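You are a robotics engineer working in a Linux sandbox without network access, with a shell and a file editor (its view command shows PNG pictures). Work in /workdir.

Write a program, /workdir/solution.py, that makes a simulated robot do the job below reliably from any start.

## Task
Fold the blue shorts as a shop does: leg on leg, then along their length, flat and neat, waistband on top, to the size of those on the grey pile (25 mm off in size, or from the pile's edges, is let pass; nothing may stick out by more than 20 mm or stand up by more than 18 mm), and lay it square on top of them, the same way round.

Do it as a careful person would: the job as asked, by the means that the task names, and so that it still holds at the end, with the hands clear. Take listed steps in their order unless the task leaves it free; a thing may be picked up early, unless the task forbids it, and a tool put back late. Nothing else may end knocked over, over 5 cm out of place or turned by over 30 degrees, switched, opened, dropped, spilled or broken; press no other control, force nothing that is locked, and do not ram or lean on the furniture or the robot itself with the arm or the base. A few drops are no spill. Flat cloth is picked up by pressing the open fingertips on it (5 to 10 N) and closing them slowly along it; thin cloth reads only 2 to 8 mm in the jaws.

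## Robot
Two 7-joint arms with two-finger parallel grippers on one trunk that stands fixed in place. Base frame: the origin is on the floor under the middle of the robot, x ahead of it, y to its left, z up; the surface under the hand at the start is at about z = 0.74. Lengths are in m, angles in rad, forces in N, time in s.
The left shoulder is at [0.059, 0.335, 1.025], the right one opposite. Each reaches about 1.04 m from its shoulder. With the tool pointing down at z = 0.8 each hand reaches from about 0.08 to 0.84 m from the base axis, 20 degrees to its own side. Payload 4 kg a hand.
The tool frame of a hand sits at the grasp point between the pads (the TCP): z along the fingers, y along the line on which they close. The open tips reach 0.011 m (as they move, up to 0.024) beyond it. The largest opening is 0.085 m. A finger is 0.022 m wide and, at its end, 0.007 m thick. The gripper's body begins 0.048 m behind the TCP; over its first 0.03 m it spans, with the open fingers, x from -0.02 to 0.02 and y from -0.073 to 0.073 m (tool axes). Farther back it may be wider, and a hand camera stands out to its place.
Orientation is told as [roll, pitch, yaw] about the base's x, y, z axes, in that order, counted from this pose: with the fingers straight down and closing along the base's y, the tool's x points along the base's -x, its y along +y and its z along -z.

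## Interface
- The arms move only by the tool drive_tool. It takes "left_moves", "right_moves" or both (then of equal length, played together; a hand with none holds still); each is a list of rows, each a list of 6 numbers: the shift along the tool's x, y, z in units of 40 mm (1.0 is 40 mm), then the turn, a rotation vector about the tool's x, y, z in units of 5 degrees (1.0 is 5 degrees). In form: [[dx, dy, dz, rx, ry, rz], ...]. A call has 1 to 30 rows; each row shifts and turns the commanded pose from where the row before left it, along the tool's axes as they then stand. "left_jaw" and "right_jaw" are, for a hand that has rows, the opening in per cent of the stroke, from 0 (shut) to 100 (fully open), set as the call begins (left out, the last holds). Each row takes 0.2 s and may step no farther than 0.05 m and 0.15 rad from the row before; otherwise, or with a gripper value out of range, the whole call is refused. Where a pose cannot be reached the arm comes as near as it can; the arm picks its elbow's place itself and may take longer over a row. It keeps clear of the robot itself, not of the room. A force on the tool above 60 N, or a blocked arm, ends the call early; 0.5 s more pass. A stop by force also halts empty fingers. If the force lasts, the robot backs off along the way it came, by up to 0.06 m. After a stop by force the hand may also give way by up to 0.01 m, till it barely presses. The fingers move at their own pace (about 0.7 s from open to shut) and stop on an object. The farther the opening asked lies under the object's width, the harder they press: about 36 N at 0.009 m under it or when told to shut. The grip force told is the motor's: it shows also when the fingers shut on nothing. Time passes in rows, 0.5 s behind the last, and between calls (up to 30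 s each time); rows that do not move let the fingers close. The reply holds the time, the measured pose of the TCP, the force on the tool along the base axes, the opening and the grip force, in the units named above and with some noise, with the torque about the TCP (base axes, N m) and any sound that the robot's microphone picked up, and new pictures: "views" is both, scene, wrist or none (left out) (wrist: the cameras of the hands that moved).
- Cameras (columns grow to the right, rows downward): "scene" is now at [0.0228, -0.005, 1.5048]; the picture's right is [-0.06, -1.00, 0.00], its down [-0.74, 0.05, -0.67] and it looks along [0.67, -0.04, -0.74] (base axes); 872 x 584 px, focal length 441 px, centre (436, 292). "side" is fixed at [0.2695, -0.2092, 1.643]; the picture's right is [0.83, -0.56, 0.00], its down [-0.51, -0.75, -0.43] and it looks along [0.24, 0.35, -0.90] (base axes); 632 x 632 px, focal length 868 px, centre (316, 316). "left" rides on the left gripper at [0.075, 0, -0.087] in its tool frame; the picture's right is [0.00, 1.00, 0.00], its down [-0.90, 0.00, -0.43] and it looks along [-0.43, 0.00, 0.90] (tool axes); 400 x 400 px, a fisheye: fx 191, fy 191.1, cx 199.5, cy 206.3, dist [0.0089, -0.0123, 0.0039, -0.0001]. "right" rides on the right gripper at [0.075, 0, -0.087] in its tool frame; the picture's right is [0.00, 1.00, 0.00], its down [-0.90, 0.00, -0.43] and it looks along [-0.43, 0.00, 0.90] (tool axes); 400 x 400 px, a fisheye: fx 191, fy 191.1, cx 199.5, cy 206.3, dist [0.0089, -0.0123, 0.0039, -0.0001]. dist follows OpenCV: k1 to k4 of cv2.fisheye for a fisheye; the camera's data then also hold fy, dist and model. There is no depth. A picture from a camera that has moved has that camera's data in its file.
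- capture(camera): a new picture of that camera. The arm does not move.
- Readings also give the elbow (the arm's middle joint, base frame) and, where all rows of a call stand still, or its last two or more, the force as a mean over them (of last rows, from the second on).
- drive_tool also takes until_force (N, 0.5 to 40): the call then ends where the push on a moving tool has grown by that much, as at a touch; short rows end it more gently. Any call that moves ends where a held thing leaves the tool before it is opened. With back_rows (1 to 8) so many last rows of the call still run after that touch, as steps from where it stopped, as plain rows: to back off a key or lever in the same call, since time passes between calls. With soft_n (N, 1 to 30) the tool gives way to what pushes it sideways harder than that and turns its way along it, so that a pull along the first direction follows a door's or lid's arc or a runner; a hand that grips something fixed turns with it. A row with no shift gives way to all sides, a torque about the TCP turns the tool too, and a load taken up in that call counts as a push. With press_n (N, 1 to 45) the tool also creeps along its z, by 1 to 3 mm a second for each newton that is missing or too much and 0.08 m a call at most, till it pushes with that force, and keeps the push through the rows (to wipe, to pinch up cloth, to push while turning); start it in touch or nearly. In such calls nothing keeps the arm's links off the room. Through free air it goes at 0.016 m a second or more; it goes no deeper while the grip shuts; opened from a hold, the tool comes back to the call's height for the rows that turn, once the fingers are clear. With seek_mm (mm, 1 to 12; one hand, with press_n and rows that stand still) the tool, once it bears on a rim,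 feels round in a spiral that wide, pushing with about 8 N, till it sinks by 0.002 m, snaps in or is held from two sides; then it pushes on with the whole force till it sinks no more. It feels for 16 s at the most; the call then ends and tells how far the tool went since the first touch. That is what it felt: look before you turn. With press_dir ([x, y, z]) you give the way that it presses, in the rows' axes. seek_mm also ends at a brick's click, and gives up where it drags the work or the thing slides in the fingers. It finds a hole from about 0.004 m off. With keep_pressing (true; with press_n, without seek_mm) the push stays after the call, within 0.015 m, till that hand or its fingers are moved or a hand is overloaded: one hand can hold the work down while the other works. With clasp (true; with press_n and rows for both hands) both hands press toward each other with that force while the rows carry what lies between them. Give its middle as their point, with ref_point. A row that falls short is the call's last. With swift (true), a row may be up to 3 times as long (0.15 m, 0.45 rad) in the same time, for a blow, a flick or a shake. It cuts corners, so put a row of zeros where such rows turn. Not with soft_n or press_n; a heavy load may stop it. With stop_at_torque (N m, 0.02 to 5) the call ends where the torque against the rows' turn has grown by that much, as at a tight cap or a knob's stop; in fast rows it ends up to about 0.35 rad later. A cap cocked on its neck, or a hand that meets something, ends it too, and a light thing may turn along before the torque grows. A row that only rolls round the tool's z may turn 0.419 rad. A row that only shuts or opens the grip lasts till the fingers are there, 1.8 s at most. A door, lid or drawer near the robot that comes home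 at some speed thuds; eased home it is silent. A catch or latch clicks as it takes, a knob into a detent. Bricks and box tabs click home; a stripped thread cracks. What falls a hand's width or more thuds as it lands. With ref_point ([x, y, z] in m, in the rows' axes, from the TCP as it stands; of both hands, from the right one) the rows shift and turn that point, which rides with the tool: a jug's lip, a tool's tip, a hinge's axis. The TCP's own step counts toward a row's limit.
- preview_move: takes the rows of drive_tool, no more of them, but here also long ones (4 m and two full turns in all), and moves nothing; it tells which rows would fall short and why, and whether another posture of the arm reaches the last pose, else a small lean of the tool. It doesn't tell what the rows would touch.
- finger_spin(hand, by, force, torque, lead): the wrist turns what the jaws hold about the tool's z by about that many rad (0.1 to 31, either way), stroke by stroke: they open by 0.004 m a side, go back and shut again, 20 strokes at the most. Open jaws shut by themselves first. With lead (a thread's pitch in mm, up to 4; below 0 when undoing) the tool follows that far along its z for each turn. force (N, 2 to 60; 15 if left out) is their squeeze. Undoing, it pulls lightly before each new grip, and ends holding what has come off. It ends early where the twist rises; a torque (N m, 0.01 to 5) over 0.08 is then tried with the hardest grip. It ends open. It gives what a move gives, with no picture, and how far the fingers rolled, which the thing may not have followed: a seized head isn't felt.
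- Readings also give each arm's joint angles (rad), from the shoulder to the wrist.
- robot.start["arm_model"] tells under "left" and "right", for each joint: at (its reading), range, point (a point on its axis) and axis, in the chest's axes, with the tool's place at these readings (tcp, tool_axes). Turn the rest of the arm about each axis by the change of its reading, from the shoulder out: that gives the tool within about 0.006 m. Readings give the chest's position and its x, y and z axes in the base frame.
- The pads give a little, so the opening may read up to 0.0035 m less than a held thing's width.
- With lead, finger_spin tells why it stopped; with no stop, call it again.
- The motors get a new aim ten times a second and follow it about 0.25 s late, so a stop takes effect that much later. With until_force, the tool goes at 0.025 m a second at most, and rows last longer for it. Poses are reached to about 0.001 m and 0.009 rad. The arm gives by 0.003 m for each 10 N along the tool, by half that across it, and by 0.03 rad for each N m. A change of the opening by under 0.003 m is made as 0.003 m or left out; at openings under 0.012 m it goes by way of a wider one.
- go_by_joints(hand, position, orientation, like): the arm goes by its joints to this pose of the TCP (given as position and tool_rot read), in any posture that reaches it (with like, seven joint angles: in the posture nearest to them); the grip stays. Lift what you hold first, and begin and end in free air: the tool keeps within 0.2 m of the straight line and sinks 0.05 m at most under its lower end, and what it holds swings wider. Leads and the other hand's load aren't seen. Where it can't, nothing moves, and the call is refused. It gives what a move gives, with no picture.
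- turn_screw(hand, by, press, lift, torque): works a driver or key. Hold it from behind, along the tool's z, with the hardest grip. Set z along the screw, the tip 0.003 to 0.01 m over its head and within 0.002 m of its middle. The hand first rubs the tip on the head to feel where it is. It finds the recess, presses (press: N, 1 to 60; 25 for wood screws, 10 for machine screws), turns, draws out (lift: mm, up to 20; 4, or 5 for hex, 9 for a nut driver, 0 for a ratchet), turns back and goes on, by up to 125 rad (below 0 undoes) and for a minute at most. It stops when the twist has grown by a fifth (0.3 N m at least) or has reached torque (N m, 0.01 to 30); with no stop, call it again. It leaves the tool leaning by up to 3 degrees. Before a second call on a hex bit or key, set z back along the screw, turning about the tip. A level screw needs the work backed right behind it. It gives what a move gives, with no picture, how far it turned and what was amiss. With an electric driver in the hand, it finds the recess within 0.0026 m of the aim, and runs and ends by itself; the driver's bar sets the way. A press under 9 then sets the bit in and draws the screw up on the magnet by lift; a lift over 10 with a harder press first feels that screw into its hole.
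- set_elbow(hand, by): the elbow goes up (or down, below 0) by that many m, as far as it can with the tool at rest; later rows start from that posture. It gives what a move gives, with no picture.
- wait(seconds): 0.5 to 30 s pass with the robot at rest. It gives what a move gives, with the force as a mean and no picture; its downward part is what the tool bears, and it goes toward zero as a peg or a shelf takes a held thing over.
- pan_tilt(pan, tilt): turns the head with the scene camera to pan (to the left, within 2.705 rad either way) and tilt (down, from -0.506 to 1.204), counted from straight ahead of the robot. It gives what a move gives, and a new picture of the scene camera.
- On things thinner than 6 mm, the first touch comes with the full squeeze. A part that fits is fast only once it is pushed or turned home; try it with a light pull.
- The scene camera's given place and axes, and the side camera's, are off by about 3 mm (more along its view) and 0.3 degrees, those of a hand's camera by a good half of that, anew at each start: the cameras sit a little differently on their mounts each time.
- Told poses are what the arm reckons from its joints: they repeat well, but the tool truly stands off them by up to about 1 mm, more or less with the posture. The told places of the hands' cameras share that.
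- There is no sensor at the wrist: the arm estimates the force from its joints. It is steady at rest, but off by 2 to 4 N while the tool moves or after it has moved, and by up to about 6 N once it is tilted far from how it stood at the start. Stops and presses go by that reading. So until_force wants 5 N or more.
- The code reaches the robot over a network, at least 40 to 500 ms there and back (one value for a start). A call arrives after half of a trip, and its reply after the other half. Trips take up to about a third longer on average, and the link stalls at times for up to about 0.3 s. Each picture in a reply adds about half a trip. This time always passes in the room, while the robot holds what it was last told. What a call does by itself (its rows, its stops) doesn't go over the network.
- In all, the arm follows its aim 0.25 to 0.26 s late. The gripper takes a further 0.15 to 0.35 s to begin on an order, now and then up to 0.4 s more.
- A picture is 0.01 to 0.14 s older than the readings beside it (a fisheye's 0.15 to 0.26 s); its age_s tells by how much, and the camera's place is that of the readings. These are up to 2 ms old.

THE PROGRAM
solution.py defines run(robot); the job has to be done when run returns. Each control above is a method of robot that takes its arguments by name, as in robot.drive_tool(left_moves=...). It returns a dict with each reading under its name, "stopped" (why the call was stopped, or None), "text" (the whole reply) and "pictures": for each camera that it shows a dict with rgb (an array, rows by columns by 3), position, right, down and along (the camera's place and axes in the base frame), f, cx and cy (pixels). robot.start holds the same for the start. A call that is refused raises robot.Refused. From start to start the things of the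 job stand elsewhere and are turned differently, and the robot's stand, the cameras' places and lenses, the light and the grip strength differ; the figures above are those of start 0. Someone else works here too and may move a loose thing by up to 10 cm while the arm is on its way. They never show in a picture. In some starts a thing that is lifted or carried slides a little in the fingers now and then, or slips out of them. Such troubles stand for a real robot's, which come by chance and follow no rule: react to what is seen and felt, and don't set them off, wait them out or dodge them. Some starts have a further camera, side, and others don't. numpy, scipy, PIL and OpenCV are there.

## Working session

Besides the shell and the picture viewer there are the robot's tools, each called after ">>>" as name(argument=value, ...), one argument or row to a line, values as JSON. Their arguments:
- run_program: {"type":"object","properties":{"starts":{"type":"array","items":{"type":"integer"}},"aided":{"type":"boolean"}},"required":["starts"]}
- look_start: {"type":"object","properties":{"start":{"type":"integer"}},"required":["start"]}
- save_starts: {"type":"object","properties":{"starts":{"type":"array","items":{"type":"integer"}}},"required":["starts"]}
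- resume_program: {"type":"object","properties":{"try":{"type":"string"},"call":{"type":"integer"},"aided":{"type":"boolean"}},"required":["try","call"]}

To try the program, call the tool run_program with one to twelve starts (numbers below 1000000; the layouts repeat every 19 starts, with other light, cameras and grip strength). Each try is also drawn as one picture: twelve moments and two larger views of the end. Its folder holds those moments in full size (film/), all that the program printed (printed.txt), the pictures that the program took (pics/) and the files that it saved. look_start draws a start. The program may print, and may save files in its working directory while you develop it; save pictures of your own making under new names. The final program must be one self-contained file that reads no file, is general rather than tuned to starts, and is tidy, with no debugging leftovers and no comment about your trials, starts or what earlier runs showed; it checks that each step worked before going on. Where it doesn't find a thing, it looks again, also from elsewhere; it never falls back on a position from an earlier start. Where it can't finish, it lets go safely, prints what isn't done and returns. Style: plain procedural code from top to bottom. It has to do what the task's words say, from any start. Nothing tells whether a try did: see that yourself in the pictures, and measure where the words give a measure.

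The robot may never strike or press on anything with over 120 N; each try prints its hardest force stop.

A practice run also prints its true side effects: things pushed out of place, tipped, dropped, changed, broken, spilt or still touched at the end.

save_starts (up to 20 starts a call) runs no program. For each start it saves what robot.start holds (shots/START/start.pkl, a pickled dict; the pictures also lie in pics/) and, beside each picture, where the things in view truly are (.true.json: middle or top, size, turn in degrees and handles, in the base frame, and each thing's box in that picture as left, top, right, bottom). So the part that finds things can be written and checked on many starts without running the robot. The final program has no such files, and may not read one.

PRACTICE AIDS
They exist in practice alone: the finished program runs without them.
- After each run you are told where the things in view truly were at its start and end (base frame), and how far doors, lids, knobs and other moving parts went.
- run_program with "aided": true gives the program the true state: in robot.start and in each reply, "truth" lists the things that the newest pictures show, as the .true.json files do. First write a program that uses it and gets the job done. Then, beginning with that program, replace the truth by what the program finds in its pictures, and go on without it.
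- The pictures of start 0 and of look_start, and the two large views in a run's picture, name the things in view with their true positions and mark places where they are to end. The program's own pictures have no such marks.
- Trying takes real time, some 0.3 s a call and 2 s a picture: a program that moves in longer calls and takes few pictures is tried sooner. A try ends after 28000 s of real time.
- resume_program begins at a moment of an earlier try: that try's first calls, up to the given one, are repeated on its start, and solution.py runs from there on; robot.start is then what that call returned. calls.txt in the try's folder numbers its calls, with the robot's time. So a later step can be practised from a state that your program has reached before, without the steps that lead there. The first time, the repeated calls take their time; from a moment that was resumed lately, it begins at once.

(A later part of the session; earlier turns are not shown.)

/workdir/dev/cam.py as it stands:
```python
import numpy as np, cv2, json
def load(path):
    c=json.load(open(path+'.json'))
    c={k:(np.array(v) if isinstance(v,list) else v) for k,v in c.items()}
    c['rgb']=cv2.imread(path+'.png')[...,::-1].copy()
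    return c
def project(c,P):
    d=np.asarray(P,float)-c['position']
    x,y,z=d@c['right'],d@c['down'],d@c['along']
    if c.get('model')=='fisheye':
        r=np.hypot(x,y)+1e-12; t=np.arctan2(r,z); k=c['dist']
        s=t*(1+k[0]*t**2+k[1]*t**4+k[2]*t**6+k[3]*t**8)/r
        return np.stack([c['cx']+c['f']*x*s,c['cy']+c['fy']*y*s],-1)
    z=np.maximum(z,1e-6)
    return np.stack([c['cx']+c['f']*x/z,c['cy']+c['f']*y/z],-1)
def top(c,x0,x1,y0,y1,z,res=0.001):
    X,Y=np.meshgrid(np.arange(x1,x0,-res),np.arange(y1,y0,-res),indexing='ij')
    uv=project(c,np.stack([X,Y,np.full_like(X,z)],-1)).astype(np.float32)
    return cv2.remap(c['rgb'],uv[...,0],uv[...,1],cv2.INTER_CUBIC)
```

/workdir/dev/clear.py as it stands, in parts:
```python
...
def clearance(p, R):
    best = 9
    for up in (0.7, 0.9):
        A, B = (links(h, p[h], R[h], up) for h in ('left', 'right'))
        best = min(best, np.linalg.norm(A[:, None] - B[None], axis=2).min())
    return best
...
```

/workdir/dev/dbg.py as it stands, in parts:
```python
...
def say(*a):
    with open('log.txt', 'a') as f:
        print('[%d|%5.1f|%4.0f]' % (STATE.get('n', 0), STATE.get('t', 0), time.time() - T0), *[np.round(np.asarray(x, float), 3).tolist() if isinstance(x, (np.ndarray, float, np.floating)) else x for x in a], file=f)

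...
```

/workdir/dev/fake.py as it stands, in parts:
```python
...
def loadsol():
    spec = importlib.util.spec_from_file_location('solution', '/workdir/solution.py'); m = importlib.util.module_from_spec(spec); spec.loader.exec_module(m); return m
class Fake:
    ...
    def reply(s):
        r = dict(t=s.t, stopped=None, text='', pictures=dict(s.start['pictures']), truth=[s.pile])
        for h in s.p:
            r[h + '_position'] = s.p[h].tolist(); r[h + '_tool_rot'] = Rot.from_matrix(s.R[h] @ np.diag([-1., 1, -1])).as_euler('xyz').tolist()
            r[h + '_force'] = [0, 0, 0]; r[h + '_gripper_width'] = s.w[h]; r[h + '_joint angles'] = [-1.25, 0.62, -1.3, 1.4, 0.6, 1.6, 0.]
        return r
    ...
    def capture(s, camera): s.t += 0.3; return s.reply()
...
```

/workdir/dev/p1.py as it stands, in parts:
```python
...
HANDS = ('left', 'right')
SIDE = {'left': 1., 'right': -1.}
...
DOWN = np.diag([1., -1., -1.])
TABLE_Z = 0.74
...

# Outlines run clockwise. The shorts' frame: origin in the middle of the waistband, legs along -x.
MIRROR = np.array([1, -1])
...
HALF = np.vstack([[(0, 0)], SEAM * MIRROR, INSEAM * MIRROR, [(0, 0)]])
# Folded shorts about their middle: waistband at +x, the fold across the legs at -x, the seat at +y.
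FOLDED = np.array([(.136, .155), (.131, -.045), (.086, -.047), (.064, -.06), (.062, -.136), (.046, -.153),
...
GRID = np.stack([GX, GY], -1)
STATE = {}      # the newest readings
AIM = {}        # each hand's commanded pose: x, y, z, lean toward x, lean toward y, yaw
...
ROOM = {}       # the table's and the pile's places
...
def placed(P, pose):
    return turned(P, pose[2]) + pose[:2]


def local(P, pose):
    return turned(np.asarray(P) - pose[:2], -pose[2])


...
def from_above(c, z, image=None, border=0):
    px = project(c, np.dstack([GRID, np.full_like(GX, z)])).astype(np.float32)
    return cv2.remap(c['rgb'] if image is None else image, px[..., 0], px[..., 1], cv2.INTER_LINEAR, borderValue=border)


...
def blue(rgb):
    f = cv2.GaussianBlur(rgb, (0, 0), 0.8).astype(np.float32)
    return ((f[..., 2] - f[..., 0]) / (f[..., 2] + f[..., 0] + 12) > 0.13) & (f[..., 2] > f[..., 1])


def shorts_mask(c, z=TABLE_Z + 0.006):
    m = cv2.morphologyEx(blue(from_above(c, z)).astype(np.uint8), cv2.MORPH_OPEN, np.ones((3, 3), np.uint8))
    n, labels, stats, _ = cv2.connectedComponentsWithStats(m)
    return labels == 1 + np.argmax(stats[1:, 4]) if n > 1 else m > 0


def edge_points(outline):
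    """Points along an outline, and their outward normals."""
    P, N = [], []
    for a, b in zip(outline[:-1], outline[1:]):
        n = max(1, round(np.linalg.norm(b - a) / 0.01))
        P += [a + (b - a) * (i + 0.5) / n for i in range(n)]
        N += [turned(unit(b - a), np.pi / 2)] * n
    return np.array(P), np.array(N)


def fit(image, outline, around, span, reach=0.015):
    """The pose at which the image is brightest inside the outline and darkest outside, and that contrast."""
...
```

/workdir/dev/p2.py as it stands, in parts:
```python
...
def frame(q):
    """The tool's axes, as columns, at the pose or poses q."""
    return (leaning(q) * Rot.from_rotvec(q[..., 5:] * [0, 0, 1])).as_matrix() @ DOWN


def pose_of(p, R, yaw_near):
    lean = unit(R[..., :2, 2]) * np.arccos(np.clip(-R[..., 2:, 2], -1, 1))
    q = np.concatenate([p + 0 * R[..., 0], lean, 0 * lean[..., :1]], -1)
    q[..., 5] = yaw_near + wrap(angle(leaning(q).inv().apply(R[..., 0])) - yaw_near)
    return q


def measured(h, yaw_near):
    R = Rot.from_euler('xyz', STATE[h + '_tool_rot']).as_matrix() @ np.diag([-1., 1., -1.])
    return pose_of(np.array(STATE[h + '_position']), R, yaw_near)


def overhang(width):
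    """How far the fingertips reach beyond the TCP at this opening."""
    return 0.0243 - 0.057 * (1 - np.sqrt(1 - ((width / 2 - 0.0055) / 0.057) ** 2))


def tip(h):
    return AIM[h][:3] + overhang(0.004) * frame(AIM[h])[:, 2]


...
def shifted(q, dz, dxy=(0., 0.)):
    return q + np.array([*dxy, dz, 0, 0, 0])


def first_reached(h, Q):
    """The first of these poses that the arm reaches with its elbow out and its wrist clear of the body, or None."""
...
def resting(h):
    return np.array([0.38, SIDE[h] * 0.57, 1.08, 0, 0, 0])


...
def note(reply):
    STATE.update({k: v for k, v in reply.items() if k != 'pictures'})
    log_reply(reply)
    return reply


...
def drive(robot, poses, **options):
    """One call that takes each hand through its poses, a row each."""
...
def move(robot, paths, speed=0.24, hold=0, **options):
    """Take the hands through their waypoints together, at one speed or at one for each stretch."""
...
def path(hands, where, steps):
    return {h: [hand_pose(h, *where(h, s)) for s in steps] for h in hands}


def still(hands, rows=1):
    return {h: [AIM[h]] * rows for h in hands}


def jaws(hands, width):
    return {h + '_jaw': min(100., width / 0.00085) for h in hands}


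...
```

View /workdir/dev/v.png

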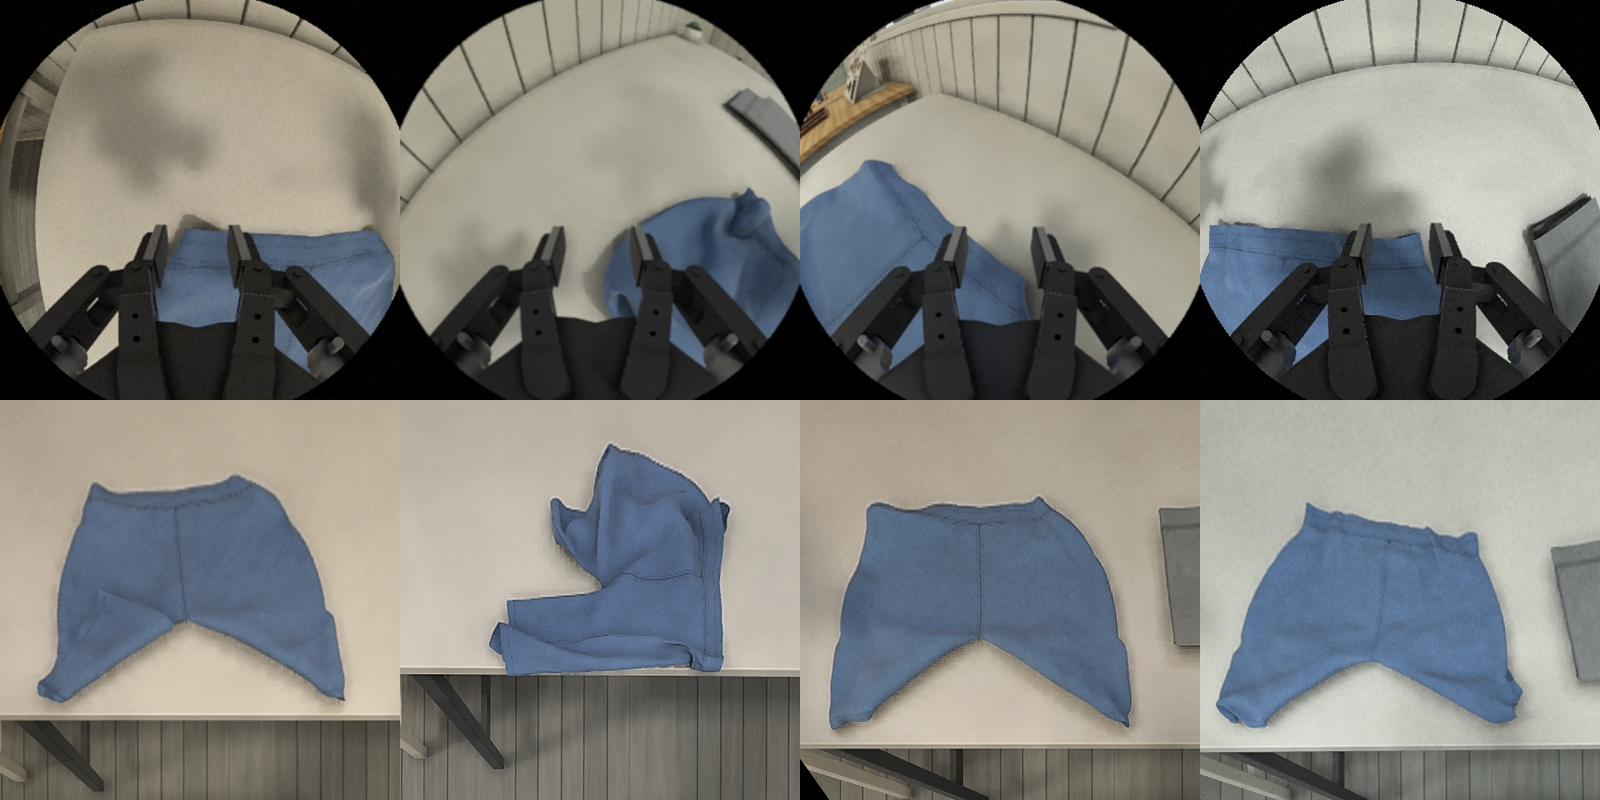

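View /workdir/dev/v2.png

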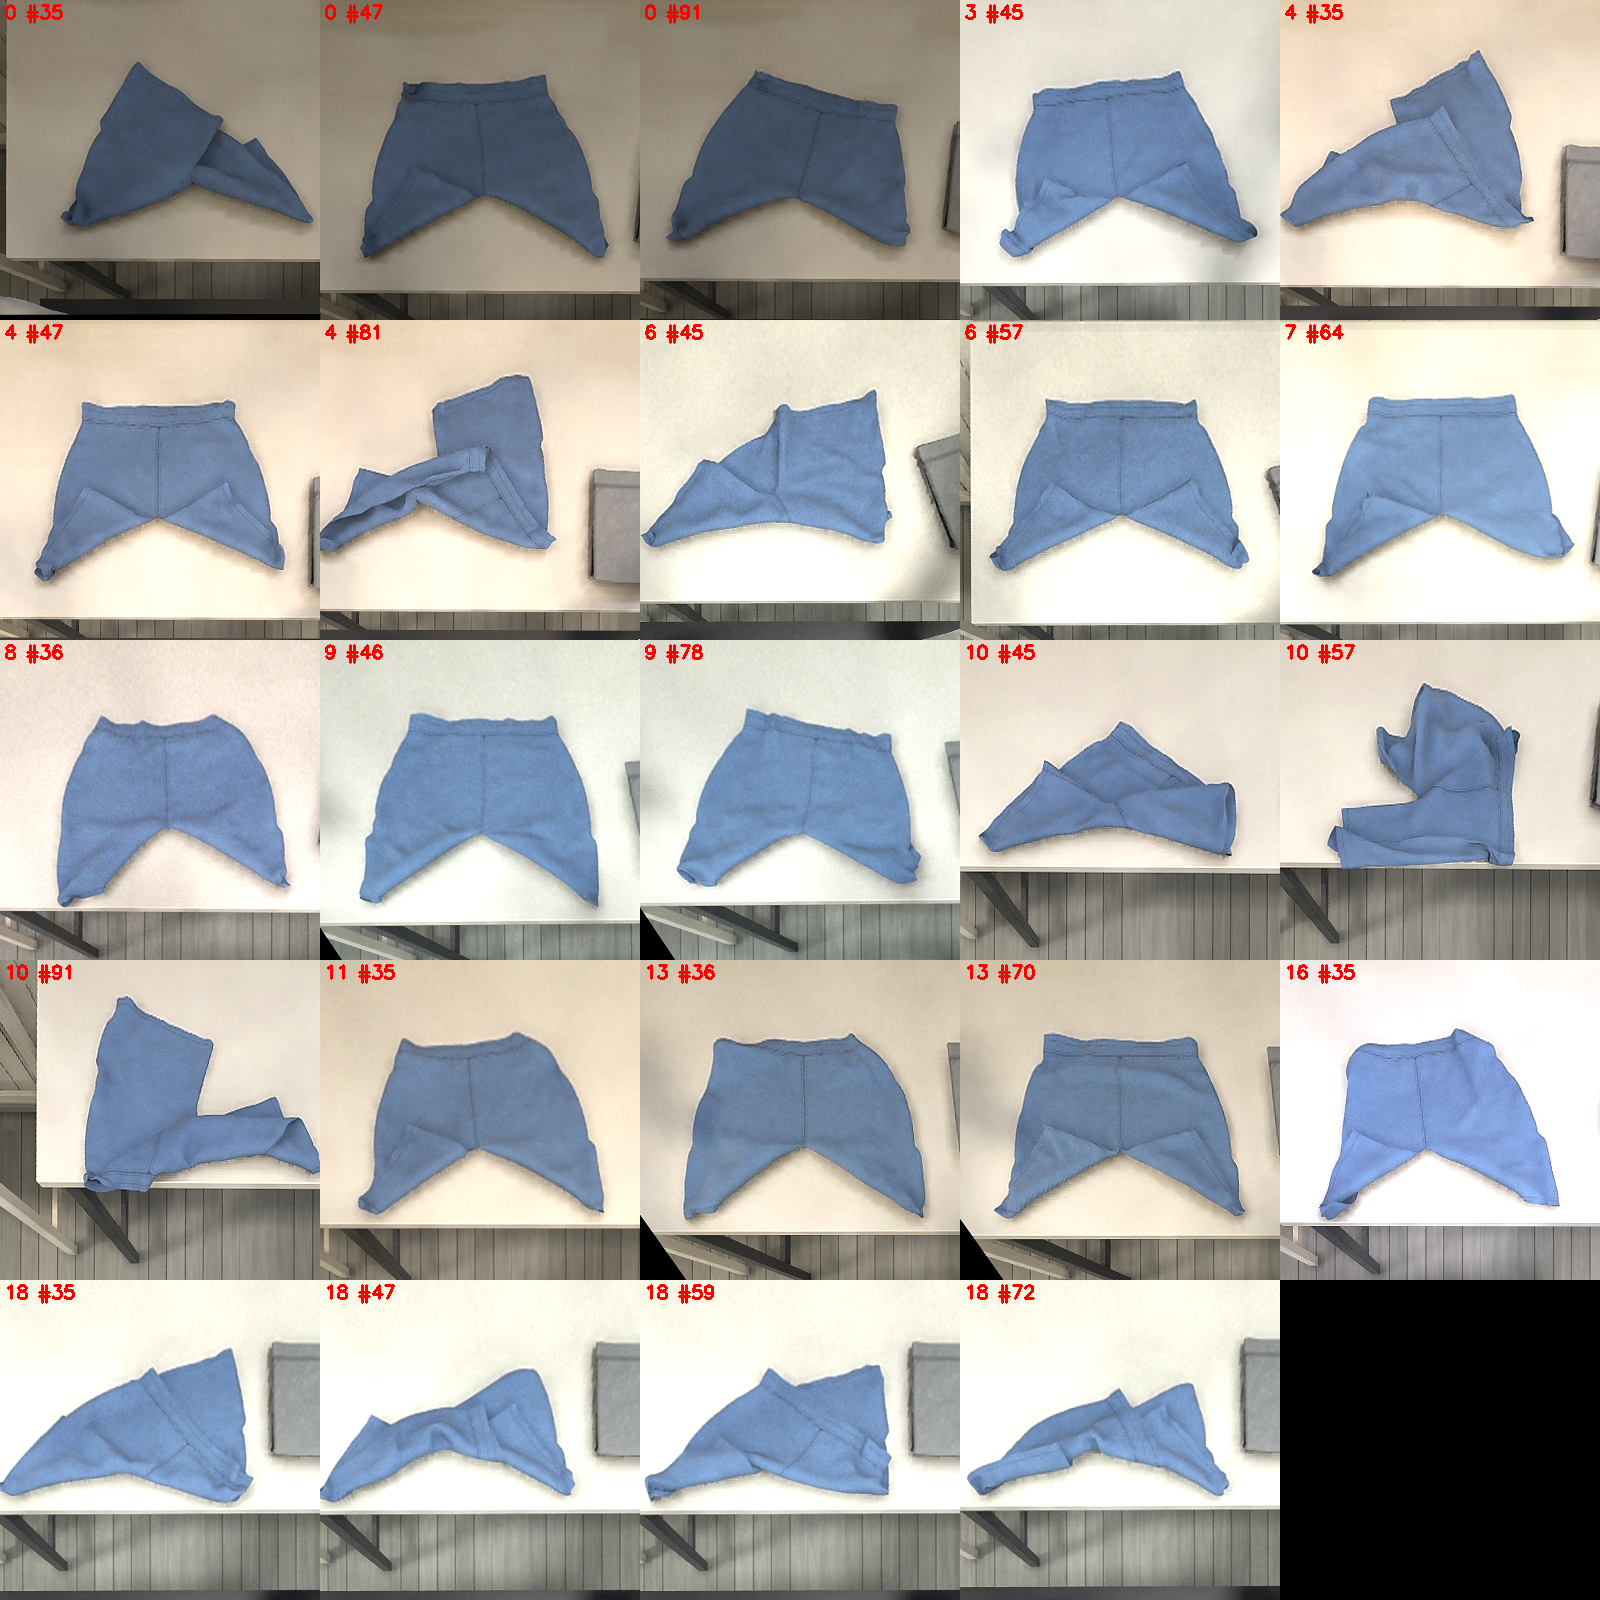

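```bash
cd /workdir; cp dev/p1.py dev/old_p1.py; cp dev/p2.py dev/old_p2.py; cp dev/p3.py dev/old_p3.py
python3 - <<'E'
s=open('dev/p1.py').read()
a=s.index("# Outlines run clockwise"); b=s.index("# Folded shorts about")
s=s[:a]+'''# Outlines run clockwise. The shorts' frame: origin in the middle of the waistband, legs along +x.
MIRROR = np.array([1, -1])
SEAM = np.array([(0, .178), (.04, .18), (.10, .212), (.18, .245), (.27, .272), (.425, .305)])
INSEAM = np.array([(.455, .052), (.31, .027), (.282, .016), (.27, 0)])
HIPS = np.vstack([SEAM[4::-1] * MIRROR, SEAM[:5]])
FLAT = np.vstack([SEAM, INSEAM, INSEAM[-2::-1] * MIRROR, SEAM[::-1] * MIRROR, SEAM[:1]])
HALF = np.vstack([[(0, 0)], INSEAM[::-1] * MIRROR, SEAM[::-1] * MIRROR, [(0, 0)]])
'''+s[b:]
a=s.index("def shorts_mask"); b=s.index("def edge_points")
s=s[:a]+'''def shorts_mask(c, z=TABLE_Z + 0.006):
    """Where the shorts lie: the largest blue patch, and those that a finger in the view may have cut off from it."""
    m = cv2.morphologyEx(blue(from_above(c, z)).astype(np.uint8), cv2.MORPH_OPEN, np.ones((3, 3), np.uint8))
    n, labels = cv2.connectedComponents(cv2.dilate(m, np.ones((31, 31), np.uint8)))
    return (m > 0) & (labels == np.argmax(np.bincount(labels[m > 0], minlength=n)))


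'''+s[b:]
open('dev/p1.py','w').write(s)
E
cat > dev/x1.py <<'E'

def edge_pose(h, p, z, inward, width, roll, tilt=0., turn=None):
    """The pose with the outer fingertip's inner edge over p and its lowest point at z. It leans by roll toward `inward`, by tilt toward the other hand."""
    R = (Rot.from_euler('z', inward) * Rot.from_euler('YX', [-roll, -SIDE[h] * tilt]) * Rot.from_euler('z', (turn or SIDE[h]) * np.pi / 2)).as_matrix() @ DOWN
    y = R[:, 1] * (turn or SIDE[h])
    tcp = np.array([*p, z + 0.007 * max(0, y[2]) + 0.011 * abs(R[2, 0])]) + y * width / 2 - overhang(width) * R[:, 2]
    return pose_of(tcp, R, inward + (turn or SIDE[h]) * np.pi / 2)


def start_here(robot, near, left):
    note(robot.start)
    for h in HANDS:
        AIM[h] = measured(h, 0.)
    ROOM.update(turn=0., near=near, left=left, pile=STATE['P'])


def edge_at(mask, pose, y, x0):
    P = local(GRID[mask], pose)
    P = P[(abs(P[:, 1] - y) < 0.014) & (abs(P[:, 0] - x0) < 0.08)]
    return np.percentile(P[:, 0], 0.5)


def sweep(robot, h, pose, y, x0, steps, pin, force, views='wrist'):
    w, roll = steps[0]
    q = edge_pose(h, placed([x0 - 0.008, y], pose), TABLE_Z, pose[2], w, roll)
    c = move(robot, {h: [shifted(q, 0.07)]}, speed=0.45, hold=1, views='wrist', **jaws([h], w))['pictures'][h]
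    x = edge_at(shorts_mask(c), pose, y, x0) - 0.007
    say('edge', h, x0, x)
    q = edge_pose(h, placed([x, y], pose), TABLE_Z, pose[2], w, roll)
    move(robot, {h: [shifted(q, 0.015), shifted(q, 0.002)]}, speed=[0.2, 0.08])
    drive(robot, still([h], 2), press_n=force, views=views)
    say('dz', AIM[h][2] - q[2])
    for w1, roll in steps[1:]:
        q = edge_pose(h, placed([x + pin * (w - max(w1, 0.007)), y], pose), TABLE_Z, pose[2], max(w1, 0.007), roll)
        drive(robot, {h: [(AIM[h] + q) / 2, q]}, press_n=force, views=views, **jaws([h], w1))
        say('dz', AIM[h][2] - q[2])


def run(robot):
    start_here(robot, 0.26, 0.56)
    pose, contrast = fit(shorts_mask(robot.start['pictures']['scene']), HALF, 0, 20)
    say('HALF', pose, contrast.mean())
    steps = [(0.07, 0.08), (0.05, 0.11), (0.032, 0.17), (0.017, 0.27), (0, 0.38)]
    sweep(robot, 'right', pose, -0.15, 0., steps, 0.85, 6)
    q = AIM['right'].copy()
    p = tip('right')
    move(robot, {'right': [edge_pose('right', p[:2] + [0.02, 0], TABLE_Z + 0.05, pose[2], 0.007, 0.0, 0.6)]}, views='both')
    sweep(robot, 'left', pose, -0.022, 0., steps, 0.85, 6)
    P = {h: tip(h)[:2] for h in HANDS}
    move(robot, {h: [edge_pose(h, [P['left'][0] + 0.03, P[h][1]], TABLE_Z + 0.14, pose[2], 0.007, 0., 0.5)] for h in HANDS}, speed=0.15, views='both')
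    note(robot.capture(camera='side'))
E
cat dev/dbg.py dev/p1.py dev/p2.py dev/x1.py > solution.py
python3 - <<'E'
exec(open('/workdir/solution.py').read())
for h in HANDS:
    for w,roll,tilt in ((0.07,0.08,0),(0.007,0.38,0),(0.007,0,0.6)):
        q=edge_pose(h,np.array([0.36,0.0]),TABLE_Z,0.,w,roll,tilt)
        R=frame(q)
        tips=[q[:3]+overhang(w)*R[:,2]+s*(w/2+k)*R[:,1] for s in(1,-1) for k in (0,.007)]
        print(h,q.round(3),np.round(tips,4).tolist(), first_reached(h,q[None]) is not None)
E
sed -n 55,64p runs/009_start0/calls.txt | cut -c1-150
```

```text
left [ 0.394 -0.     0.759  0.08   0.     1.571] [[0.4298, -0.0, 0.7462], [0.4368, -0.0, 0.7467], [0.36, 0.0, 0.7406], [0.353, 0.0, 0.74]] False
left [ 0.354 -0.     0.766  0.38   0.     1.571] [[0.3665, -0.0, 0.7452], [0.373, -0.0, 0.7478], [0.36, -0.0, 0.7426], [0.3535, 0.0, 0.74]] False
left [ 0.364  0.014  0.766 -0.    -0.6    1.571] [[0.367, 0.0, 0.7462], [0.374, 0.0, 0.7462], [0.36, 0.0, 0.7462], [0.353, 0.0, 0.7462]] False
right [ 0.394  0.     0.759  0.08   0.    -1.571] [[0.36, -0.0, 0.7406], [0.353, -0.0, 0.74], [0.4298, 0.0, 0.7462], [0.4368, 0.0, 0.7467]] False
right [ 0.354  0.     0.766  0.38   0.    -1.571] [[0.36, 0.0, 0.7426], [0.3535, -0.0, 0.74], [0.3665, 0.0, 0.7452], [0.373, 0.0, 0.7478]] False
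right [ 0.364 -0.014  0.766 -0.     0.6   -1.571] [[0.36, -0.0, 0.7462], [0.353, -0.0, 0.7462], [0.367, -0.0, 0.7462], [0.374, -0.0, 0.7462]] False
55 140.9 s drive_tool
56 146.6 s drive_tool
57 152.0 s drive_tool
58 153.5 s drive_tool
59 154.7 s drive_tool
60 158.8 s drive_tool
61 162.1 s drive_tool
62 165.8 s drive_tool
63 167.3 s drive_tool
64 168.3 s drive_tool
```

```bash
cd /workdir; python3 - <<'E'
import pickle
s=pickle.load(open('shots/0/start.pkl','rb'))
for h in ('left','right'):
    m=s['arm_model'][h]
    print(h,[ (j['at'],j['range']) for j in m['joints']] if 'joints' in m else m)
E
cat dev/fake.py dev/clear.py dev/dry.py dev/t_dry.py; grep -h "drive" runs/009_start7/log.txt | sed -n '84,104p' | cut -c1-200
```

```text
left {'at': [-0.13038, 0.48206, -0.68975, 1.37968, 0.30508, 1.38649, 2.58274], 'range': [[-3.05433, 3.05433], [-2.19911, 2.19911], [-3.05433, 3.05433], [0.03491, 2.53073], [-3.05433, 3.05433], [-2.04204, 2.04204], [-3.05433, 3.05433]], 'point': [[0.06, 0.33, -0.1284], [0.0593, 0.3353, 0.0], [0.1552, 0.3543, 0.1864], [0.249, 0.3617, 0.3747], [0.4199, 0.2478, 0.3385], [0.5081, 0.1925, 0.3191], [0.5081, 0.1923, 0.1516]], 'axis': [[0.0, 0.0, -1.0], [-0.13, 0.9915, 0.0], [0.4597, 0.0603, 0.886], [0.4588, 0.8382, -0.295], [0.8339, -0.5208, -0.1828], [0.5297, 0.8482, 0.0002], [0.0006, -0.0001, -1.0]], 'slides': [False, False, False, False, False, False, False], 'tcp': [0.5082, 0.1923, 0.0096], 'tool_axes': [[-1.0, -0.0006, -0.0006], [-0.0006, 1.0, -0.0001], [0.0006, -0.0001, -1.0]]}
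right {'at': [-0.6744, 0.56496, -1.3179, 1.54339, 0.54943, 1.46049, 2.47156], 'range': [[-3.05433, 3.05433], [-2.19911, 2.19911], [-3.05433, 3.05433], [0.03491, 2.53073], [-3.05433, 3.05433], [-2.04204, 2.04204], [-3.05433, 3.05433]], 'point': [[0.06, -0.33, -0.1284], [0.0566, -0.3342, 0.0], [0.1406, -0.4095, 0.1777], [0.2255, -0.4753, 0.3587], [0.3852, -0.3427, 0.3389], [0.4678, -0.2774, 0.3272], [0.4677, -0.2775, 0.1597]], 'axis': [[0.0, 0.0, 1.0], [0.6245, 0.781, 0.0], [-0.4181, 0.3343, -0.8446], [-0.4824, 0.7061, 0.5183], [-0.7809, -0.6148, 0.1108], [-0.6187, 0.7857, -0.0008], [0.0, 0.0011, 1.0]], 'slides': [False, False, False, False, False, False, False], 'tcp': [0.4677, -0.2776, 0.0177], 'tool_axes': [[-1.0, 0.003, 0.0], [0.003, 1.0, -0.0011], [0.0, -0.0011, -1.0]]}
"""Kinematic stand-in for the robot, to catch Python errors and unreachable poses offline."""
import sys, os, pickle, importlib.util, json
import numpy as np, cv2
from scipy.spatial.transform import Rotation as Rot
def loadsol():
    spec = importlib.util.spec_from_file_location('solution', '/workdir/solution.py'); m = importlib.util.module_from_spec(spec); spec.loader.exec_module(m); return m
class Fake:
    class Refused(Exception): pass
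    def __init__(s, start, pile):
        s.start = pickle.load(open('/workdir/shots/%d/start.pkl' % start, 'rb'))
        s.p = {h: np.array(s.start[h + '_position']) for h in ('left', 'right')}
        s.R = {h: Rot.from_euler('xyz', s.start[h + '_tool_rot']).as_matrix() @ np.diag([-1., 1, -1]) for h in s.p}
        s.w = {h: 0.085 for h in s.p}; s.t = 0; s.pile = pile
    def reply(s):
        r = dict(t=s.t, stopped=None, text='', pictures=dict(s.start['pictures']), truth=[s.pile])
        for h in s.p:
            r[h + '_position'] = s.p[h].tolist(); r[h + '_tool_rot'] = Rot.from_matrix(s.R[h] @ np.diag([-1., 1, -1])).as_euler('xyz').tolist()
            r[h + '_force'] = [0, 0, 0]; r[h + '_gripper_width'] = s.w[h]; r[h + '_joint angles'] = [-1.25, 0.62, -1.3, 1.4, 0.6, 1.6, 0.]
        return r
    def drive_tool(s, swift=False, **kw):
        n = set(); track = {h: [(s.p[h], s.R[h])] for h in s.p}
        for h in s.p:
            rows = kw.get(h + '_moves')
            if rows is None:
                assert h + '_jaw' not in kw; continue
            n.add(len(rows)); assert 1 <= len(rows) <= 30
            for r in rows:
                d, a = np.array(r[:3]) * 0.04, np.radians(5) * np.array(r[3:])
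                k = 3 if swift else 1
                assert np.linalg.norm(d) <= 0.05 * k and np.linalg.norm(a) <= 0.15 * k, (d, a, swift)
                s.p[h] = s.p[h] + s.R[h] @ d; s.R[h] = s.R[h] @ Rot.from_rotvec(a).as_matrix(); track[h].append((s.p[h], s.R[h]))
            if h + '_jaw' in kw: s.w[h] = max(0.004, kw[h + '_jaw'] * 0.00085)
        assert len(n) == 1
        from clear import clearance
        at = lambda h, i: track[h][min(i, len(track[h]) - 1)]
        c = min(clearance({h: at(h, i)[0] for h in s.p}, {h: at(h, i)[1] for h in s.p}) for i in range(max(n) + 1))
        if c < 0.165: open('log.txt', 'a').write('   CLOSE %.3f %s\n' % (c, {h[0]: np.round(s.p[h], 2).tolist() for h in s.p}))
        s.t += 0.2 * n.pop() + 0.8
        return s.reply()
    def go_by_joints(s, hand, position, orientation, like):
        s.p[hand] = np.array(position); s.R[hand] = Rot.from_euler('xyz', orientation).as_matrix() @ np.diag([-1., 1, -1]); s.t += 2
        return s.reply()
    def pan_tilt(s, pan, tilt): s.t += 1; return s.reply()
    def capture(s, camera): s.t += 0.3; return s.reply()
def polymask(m, P):
    im = np.zeros(m.GX.shape, np.uint8)
    cv2.fillPoly(im, [np.round(np.stack([(m.GY[0, 0] - P[:, 1]) / m.RES, (m.GX[0, 0] - P[:, 0]) / m.RES], -1)).astype(np.int32)], 1)
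    return im > 0
"""rough arm-to-arm clearance from tool poses"""
import numpy as np
SH = {'left': np.array([0.059, 0.335, 1.025]), 'right': np.array([0.059, -0.335, 1.025])}
def links(h, p, R, up=0.8):
    z = R[:, 2]; w = p - 0.31 * z; g = np.linalg.norm(w - SH[h]); al = (w - SH[h]) / g; sd = 1 if h == 'left' else -1
    out = np.cross([0, 0, sd], al); out /= np.linalg.norm(out)
    b = np.arccos(np.clip((0.3143 ** 2 + g ** 2 - 0.4208 ** 2) / (2 * 0.3143 * g), -1, 1))
    f = al * np.cos(b) - (up * sd * np.cross(al, out) + np.sqrt(1 - up * up) * out) * np.sin(b)
    e = w - 0.3143 * f; t = np.linspace(0, 1, 12)[:, None]
    P = np.vstack([SH[h] + (e - SH[h]) * t, e + (w - e) * t, w + (p - 0.07 * z - w) * t, [p - 0.1 * z + 0.06 * R[:, 0]]])
    return P
def clearance(p, R):
    best = 9
    for up in (0.7, 0.9):
        A, B = (links(h, p[h], R[h], up) for h in ('left', 'right'))
        best = min(best, np.linalg.norm(A[:, None] - B[None], axis=2).min())
    return best
if __name__ == '__main__':
    import sys; sys.path.insert(0, '/workdir/dev')
    from fake import loadsol
    m = loadsol()
    for l, r in [([0.784, 0.244, 0.875, 0.119, -0.015, -0.009], [0.434, 0.339, 0.871, 0.301, 0.228, 0.599]), ([0.78, 0.244, 0.875, 0.119, -0.015, -0.009], [0.421, 0.33, 0.926, 0.302, 0.23, 0.598])]:
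        q = {'left': np.array(l), 'right': np.array(r)}
        print(clearance({h: q[h][:3] for h in q}, {h: m.frame(q[h]) for h in q}))

# ---- dry run: the arms go through the motions above the cloth, with made-up masks
def polymask(P):
    im = np.zeros(GX.shape, np.uint8)
    cv2.fillPoly(im, [np.round(np.stack([(GY[0, 0] - P[:, 1]) / CELL, (GX[0, 0] - P[:, 0]) / CELL], -1)).astype(np.int32)], 1)
    return im > 0
DRY = {'mask': None}
_mask, _drive, _hang, _letgo, _legs, _pile, _pull = shorts_mask, drive, hang_and_lay, let_go, fold_legs, fold_onto_pile, pull_square
shorts_mask = lambda c, z=0.746: _mask(robot_start['pictures']['scene'], 0.76) if DRY['mask'] is None else DRY['mask']
is_empty = lambda h: False
tension = lambda: 0
REAL = {}
def drive(robot, poses, **options):
    options.pop('press_n', None)
    if options.get('views') in ('both',) : options.pop('views')
    lift = lambda q: np.array([q[0], q[1], max(q[2], FLOOR), *q[3:]])
    for h in poses:
        if np.linalg.norm(lift(AIM[h]) - AIM[h]) > 0: AIM[h] = lift(AIM[h])
    r = _drive(robot, {h: [lift(q) for q in qs] for h, qs in poses.items()}, **options)
    if STATE['short']: say('SHORT', *[(h, np.round(qs[-1], 3).tolist()) for h, qs in poses.items()])
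    for h, qs in poses.items():
        if not STATE['short'] and not r['stopped']: AIM[h] = qs[-1].copy()
    return r
def hang_and_lay(robot, ends, trail, length, *a, **k):
    _hang(robot, ends, trail, length, *a, **k)
    mid = np.mean([tip(h)[:2] for h in ends], 0)
    if len(ends) == 1:
        q = mid + heading(trail) * (0.58 if DRY.get('twice') else 0.45); e = np.array([.05, 0]); DRY['twice'] = True
        DRY['mask'] = polymask(np.array([mid, (mid + q) / 2 + e, q, (mid + q) / 2 - e]))
    else:
        DRY['mask'] = polymask(placed(FLAT, np.array([*(mid + on_table(0.39 if np.cos(trail - ROOM['turn']) > 0 else 0.02, 0)), ROOM['turn']])))
def fold_legs(robot, mask, pose):
    _legs(robot, mask, pose); DRY['mask'] = polymask(placed(HALF, pose))
def fold_onto_pile(robot, pose):
    goal, offset = _pile(robot, pose); DRY['mask'] = polymask(placed(FOLDED, goal)); return goal, offset
def pull_square(*a):
    _pull(*a); DRY['mask'] = polymask(placed(FOLDED, ROOM['pile']))
_run = run
def run(robot):
    global robot_start
    robot_start = robot.start
    _run(robot)
import sys, os; sys.path.insert(0, '/workdir/dev')
from fake import *
from multiprocessing import Pool
piles = {0:(.49,-.463,-97),1:(.601,-.548,-71),2:(.115,-.87,-135),3:(.586,-.747,-105),4:(.409,-.483,-91),5:(.597,-.554,-82),6:(.504,-.535,-70),7:(.455,-.498,-98),8:(.564,-.405,-100),9:(.588,-.185,-79),10:(.711,-.601,-96),11:(.648,-.611,-98),12:(.638,-.619,-107),13:(.643,-.095,-84),14:(.689,-.47,-66),15:(.646,-.5,-66),16:(.646,-.542,-101),17:(.475,-.107,-112),18:(.618,-.442,-90)}
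def one(s):
    m = loadsol()
    d = '/tmp/fake/x_start%d' % s; os.makedirs(d, exist_ok=True); os.chdir(d)
    if os.path.exists('log.txt'): os.remove('log.txt')
    x, y, a = piles[s]
    rb = Fake(s, dict(name='folded grey shorts', centre=[x, y, .764], yaw=a))
    m.find_pile = lambda c: np.array([x, y, np.radians(a + 90)])
    try: m.run(rb)
    except Exception as e:
        import traceback; return '%d CRASH %s' % (s, traceback.format_exc()[-700:])
    L = open('log.txt').read().split('\n')
    return '%d t=%.0f calls %d\n' % (s, rb.t, m.STATE['n']) + '\n'.join('    ' + l[:170] for l in L if any(k in l for k in ('NO P', 'LOST', 'END', 'GOAL', 'CLOSE')))
if __name__ == '__main__':
    for r in Pool(6).map(one, [int(a) for a in sys.argv[1:]] or range(19)): print(r)
[94|236.7|2288]   drive 3   ('r', [0.363, -0.05, 0.769, 0.0, -0.0, 1.58], [0.3, -1.4, 5.5], 0.0503, [0.1, -1.0, -0.1])
[95|237.9|2295]   drive 2 press_n=7  ('r', [0.361, -0.051, 0.766, 0.002, 0.001, 1.582], [0.5, -1.5, 6.4], 0.0503, [0.1, -1.0, -0.1])
[96|239.7|2306]   drive 1 press_n=7 right_j=0 views=wrist  ('r', [0.362, -0.048, 0.772, 0.005, 0.007, 1.584], [2.8, 2.3, 10.0], 0.0044, [0.1, -1.0, -0.1])
[97|243.3|2329]   drive 14 swift=True  ('r', [0.536, -0.464, 1.255, 0.232, -0.063, 1.509], [2.2, 0.6, -2.8], 0.0037, [-0.8, -1.5, 1.4])
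[99|247.3|2359]   drive 14   ('r', [0.157, -0.42, 0.911, -0.521, 0.453, 1.435], [3.1, 0.2, -1.3], 0.003, [-1.6, -1.4, 1.2])
[101|251.4|2388]   drive 14   ('r', [0.563, -0.469, 0.812, -0.536, 0.068, 1.435], [0.9, -0.5, 2.8], 0.0033, [-0.5, -0.9, 1.3])
[102|253.8|2404]   drive 1 right_j=59  ('r', [0.563, -0.469, 0.812, -0.536, 0.068, 1.435], [1.3, 0.2, -0.1], 0.0503, [-0.5, -0.9, 1.3])
[103|255.5|2415]   drive 2 views=wrist  ('r', [0.583, -0.471, 0.896, -0.536, 0.068, 1.435], [1.6, 0.9, 0.8], 0.0507, [-0.3, -0.5, 1.5])
[104|259.0|2419]   drive 8 swift=True views=scene  ('l', [0.38, 0.57, 1.08, 0.0, 0.0, 0.0], [-1.1, 0.1, -0.7], 0.0503, [-1.4, -1.2, 0.3]) ('r', [0.38, -0.57, 1.08, 0.0, 0.0, 0.0], [0.5, -0.2, 1.2], 0.
[107|266.6|2427]   drive 5 swift=True views=wrist  ('r', [0.415, -0.544, 1.103, 0.259, -0.152, -0.532], [0.0, -0.6, 0.0], 0.0503, [-1.7, -1.3, -0.2])
```

```bash
cd /workdir; python3 - <<'E'
s=open('dev/x1.py').read()
s=s.replace("(turn or SIDE[h])","(turn or -SIDE[h])")
s=s.replace("pose[2], 0.007, 0.0, 0.6)]}, views='both')","pose[2], 0.007, -0.3, 0.85)]}, views='both')").replace("pose[2], 0.007, 0., 0.5)","pose[2], 0.007, -0.35, 0.6)")
s=s.replace("(0.017, 0.27), (0, 0.38)]","(0.017, 0.25), (0, 0.3)]")
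open('dev/x1.py','w').write(s)
E
cat dev/dbg.py dev/p1.py dev/p2.py dev/x1.py > solution.py
python3 - <<'E'
import sys; sys.path.insert(0,'/workdir/dev')
from clear import clearance
exec(open('/workdir/solution.py').read())
for h in HANDS:
    for w,roll,tilt in ((0.07,0.08,0),(0.007,0.3,0),(0.007,-0.35,0.6),(0.007,-0.3,0.85)):
        q=edge_pose(h,np.array([0.38,SIDE[h]*0.065]),TABLE_Z,0.,w,roll,tilt)
        R=frame(q)
        tips=[q[:3]+overhang(w)*R[:,2]+s*(w/2+k)*R[:,1] for s in(1,-1) for k in (0,.007)]
        print(h,q.round(3),np.round(tips,4).tolist(), first_reached(h,q[None]) is not None)
q={'left':edge_pose('left',np.array([0.36,0.069]),TABLE_Z,0.,.07,.08),'right':edge_pose('right',np.array([0.42,-0.06]),TABLE_Z+.05,0.,.007,-.3,.85)}
print(clearance({h: q[h][:3] for h in q}, {h: frame(q[h]) for h in q}))
E
mkdir -p /tmp/fake/x_start0; cd /tmp/fake/x_start0; rm -f log.txt; python3 - <<'E'
import sys; sys.path.insert(0,'/workdir/dev')
from fake import *
from cam import load
m=loadsol()
rb=Fake(0,dict(name='folded grey shorts', centre=[.49,-.463,.764], yaw=-97))
c=load('/workdir/runs/009_start0/pics/068_scene')
rb.start['pictures']={k:c for k in ('scene','left','right')}
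rb.start['truth']=[rb.pile]
for h in rb.p:
    rb.p[h]=m.resting(h)[:3]; rb.R[h]=m.DOWN
rb.start=rb.reply()
m.run(rb)
print(open('log.txt').read())
E
```

```text
left [ 0.414  0.065  0.759  0.08   0.    -1.571] [[0.38, 0.065, 0.7406], [0.373, 0.065, 0.74], [0.4498, 0.065, 0.7462], [0.4568, 0.065, 0.7467]] True
left [ 0.376  0.065  0.766  0.3    0.    -1.571] [[0.38, 0.065, 0.7421], [0.3733, 0.065, 0.74], [0.3867, 0.065, 0.7441], [0.3934, 0.065, 0.7462]] True
left [ 0.39   0.079  0.763 -0.306 -0.611 -1.462] [[0.38, 0.065, 0.7458], [0.3734, 0.065, 0.7482], [0.3866, 0.065, 0.7434], [0.3932, 0.065, 0.741]] True
left [ 0.388  0.083  0.762 -0.223 -0.86  -1.434] [[0.38, 0.065, 0.7479], [0.3733, 0.065, 0.75], [0.3867, 0.065, 0.7458], [0.3934, 0.065, 0.7438]] True
right [ 0.414 -0.065  0.759  0.08   0.     1.571] [[0.4498, -0.065, 0.7462], [0.4568, -0.065, 0.7467], [0.38, -0.065, 0.7406], [0.373, -0.065, 0.74]] True
right [ 0.376 -0.065  0.766  0.3    0.     1.571] [[0.3867, -0.065, 0.7441], [0.3934, -0.065, 0.7462], [0.38, -0.065, 0.7421], [0.3733, -0.065, 0.74]] True
right [ 0.39  -0.079  0.763 -0.306  0.611  1.462] [[0.3866, -0.065, 0.7434], [0.3932, -0.065, 0.741], [0.38, -0.065, 0.7458], [0.3734, -0.065, 0.7482]] True
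right [ 0.388 -0.083  0.762 -0.223  0.86   1.434] [[0.3867, -0.065, 0.7458], [0.3934, -0.065, 0.7438], [0.38, -0.065, 0.7479], [0.3733, -0.065, 0.75]] True
0.15068570301306383
[0|  0.0|   0] PIC
[0|  0.0|   0] HALF [0.358, 0.078, 0.031] 0.748
[1|  2.4|   0] PIC
[1|  2.4|   0]   drive 8 views=wrist right_j=82 swift=True  ('r', [0.388, -0.072, 0.829, 0.08, 0.002, 1.602], [0, 0, 0], 0.07, [-1.2, -1.3, 0.0])
[1|  2.4|   0] edge right 0.0 -0.004
[2|  3.8|   0] PIC
[2|  3.8|   0]   drive 3   ('r', [0.392, -0.071, 0.761, 0.08, 0.002, 1.602], [0, 0, 0], 0.07, [-1.2, -1.3, 0.0])
[3|  5.0|   0] PIC
[3|  5.0|   0]   drive 2 press_n=6 views=wrist  ('r', [0.392, -0.071, 0.761, 0.08, 0.002, 1.602], [0, 0, 0], 0.07, [-1.2, -1.3, 0.0])
[3|  5.0|   0] dz 0.002
[4|  6.2|   0] PIC
[4|  6.2|   0]   drive 2 press_n=6 views=wrist right_j=59  ('r', [0.398, -0.071, 0.764, 0.11, 0.003, 1.602], [0, 0, 0], 0.05, [-1.2, -1.3, 0.0])
[4|  6.2|   0] dz 0.0
[5|  7.4|   0] PIC
[5|  7.4|   0]   drive 2 press_n=6 views=wrist right_j=38  ('r', [0.402, -0.071, 0.767, 0.17, 0.005, 1.602], [0, 0, 0], 0.032, [-1.2, -1.3, 0.0])
[5|  7.4|   0] dz 0.0
[6|  8.6|   0] PIC
[6|  8.6|   0]   drive 2 press_n=6 views=wrist right_j=20  ('r', [0.406, -0.071, 0.767, 0.25, 0.008, 1.602], [0, 0, 0], 0.017, [-1.2, -1.3, 0.0])
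[6|  8.6|   0] dz 0.0
[7|  9.8|   0] PIC
[7|  9.8|   0]   drive 2 press_n=6 views=wrist right_j=0  ('r', [0.408, -0.071, 0.766, 0.3, 0.009, 1.602], [0, 0, 0], 0.004, [-1.2, -1.3, 0.0])
[7|  9.8|   0] dz 0.0
[8| 12.2|   0] PIC
[8| 12.2|   0]   drive 8 views=both  ('r', [0.444, -0.089, 0.812, -0.25, 0.853, 1.465], [0, 0, 0], 0.004, [-1.2, -1.3, 0.0])
   CLOSE 0.156 {'l': [0.38, 0.06, 0.83], 'r': [0.44, -0.09, 0.81]}
[9| 14.6|   0] PIC
[9| 14.6|   0]   drive 8 views=wrist left_ja=82 swift=True  ('l', [0.384, 0.056, 0.829, 0.08, 0.002, -1.54], [0, 0, 0], 0.07, [-1.2, -1.3, 0.0])
[9| 14.6|   0] edge left 0.0 -0.005
   CLOSE 0.155 {'l': [0.39, 0.06, 0.76], 'r': [0.44, -0.09, 0.81]}
[10| 16.0|   0] PIC
[10| 16.0|   0]   drive 3   ('l', [0.388, 0.056, 0.761, 0.08, 0.002, -1.54], [0, 0, 0], 0.07, [-1.2, -1.3, 0.0])
   CLOSE 0.158 {'l': [0.39, 0.06, 0.76], 'r': [0.44, -0.09, 0.81]}
[11| 17.2|   0] PIC
[11| 17.2|   0]   drive 2 press_n=6 views=wrist  ('l', [0.388, 0.056, 0.761, 0.08, 0.002, -1.54], [0, 0, 0], 0.07, [-1.2, -1.3, 0.0])
[11| 17.2|   0] dz 0.002
   CLOSE 0.156 {'l': [0.39, 0.06, 0.76], 'r': [0.44, -0.09, 0.81]}
[12| 18.4|   0] PIC
[12| 18.4|   0]   drive 2 press_n=6 views=wrist left_ja=59  ('l', [0.394, 0.057, 0.764, 0.11, 0.003, -1.54], [0, 0, 0], 0.05, [-1.2, -1.3, 0.0])
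[12| 18.4|   0] dz 0.0
   CLOSE 0.156 {'l': [0.4, 0.06, 0.77], 'r': [0.44, -0.09, 0.81]}
[13| 19.6|   0] PIC
[13| 19.6|   0]   drive 2 press_n=6 views=wrist left_ja=38  ('l', [0.398, 0.057, 0.767, 0.17, 0.005, -1.54], [0, 0, 0], 0.032, [-1.2, -1.3, 0.0])
[13| 19.6|   0] dz 0.0
   CLOSE 0.157 {'l': [0.4, 0.06, 0.77], 'r': [0.44, -0.09, 0.81]}
[14| 20.8|   0] PIC
[14| 20.8|   0]   drive 2 press_n=6 views=wrist left_ja=20  ('l', [0.401, 0.057, 0.767, 0.25, 0.008, -1.54], [0, 0, 0], 0.017, [-1.2, -1.3, 0.0])
[14| 20.8|   0] dz 0.0
   CLOSE 0.159 {'l': [0.4, 0.06, 0.77], 'r': [0.44, -0.09, 0.81]}
[15| 22.0|   0] PIC
[15| 22.0|   0]   drive 2 press_n=6 views=wrist left_ja=0  ('l', [0.404, 0.057, 0.766, 0.3, 0.009, -1.54], [0, 0, 0], 0.004, [-1.2, -1.3, 0.0])
[15| 22.0|   0] dz 0.0
   CLOSE 0.154 {'l': [0.45, 0.07, 0.9], 'r': [0.45, -0.08, 0.9]}
[16| 25.0|   0] PIC
[16| 25.0|   0]   drive 11 views=both  ('l', [0.451, 0.071, 0.903, -0.287, -0.62, -1.431], [0, 0, 0], 0.004, [-1.2, -1.3, 0.0]) ('r', [0.451, -0.084, 0.903, -0.325, 0.601, 1.492], [0, 0, 0], 0.004, [-1.2, -1.3, 0.0])
[17| 25.3|   0] PIC
```

>>> resume_program(
  try="009_start0",
  call=60,
  aided=true,
)

```text
start 0: the program crashed; ended at 175 s after 9 calls; force stops 0; side effects: sleep shorts is still touched; picture: runs/014_start0/film.png
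truly, at the start (base frame, m): blue shorts middle [0.492, -0.053, 0.769], its own corners (two of the hem, then the upper outer ends) [[0.429, 0.019, 0.748], [0.402, -0.095, 0.741], [0.562, -0.084, 0.742], [0.478, 0.045, 0.745]], the middle of its top edge [0.581, 0.02, 0.742], 20% lying open; folded grey shorts middle [0.49, -0.463, 0.764], turned -97.0 degrees; folded grey shorts middle [0.483, -0.467, 0.748], turned -100.0 degrees
truly, at the end (base frame, m): blue shorts middle [0.596, -0.054, 0.756], its own corners (two of the hem, then the upper outer ends) [[0.789, -0.185, 0.755], [0.809, -0.224, 0.742], [0.435, -0.087, 0.815], [0.434, -0.086, 0.806]], the middle of its top edge [0.419, 0.002, 0.745], 42% lying open; folded grey shorts middle [0.49, -0.463, 0.764], turned -97.0 degrees; folded grey shorts middle [0.483, -0.467, 0.748], turned -100.0 degrees
Traceback (most recent call last):
  File "solution.py", line 579, in run
    sweep(robot, 'left', pose, -0.022, 0., steps, 0.85, 6)
    ~~~~~^^^^^^^^^^^^^^^^^^^^^^^^^^^^^^^^^^^^^^^^^^^^^^^^^
  File "solution.py", line 558, in sweep
    x = edge_at(shorts_mask(c), pose, y, x0) - 0.007
        ~~~~~~~^^^^^^^^^^^^^^^^^^^^^^^^^^^^^
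  File "solution.py", line 551, in edge_at
    return np.percentile(P[:, 0], 0.5)
           ~~~~~~~~~~~~~^^^^^^^^^^^^^^
IndexError: index -1 is out of bounds for axis 0 with size 0
```

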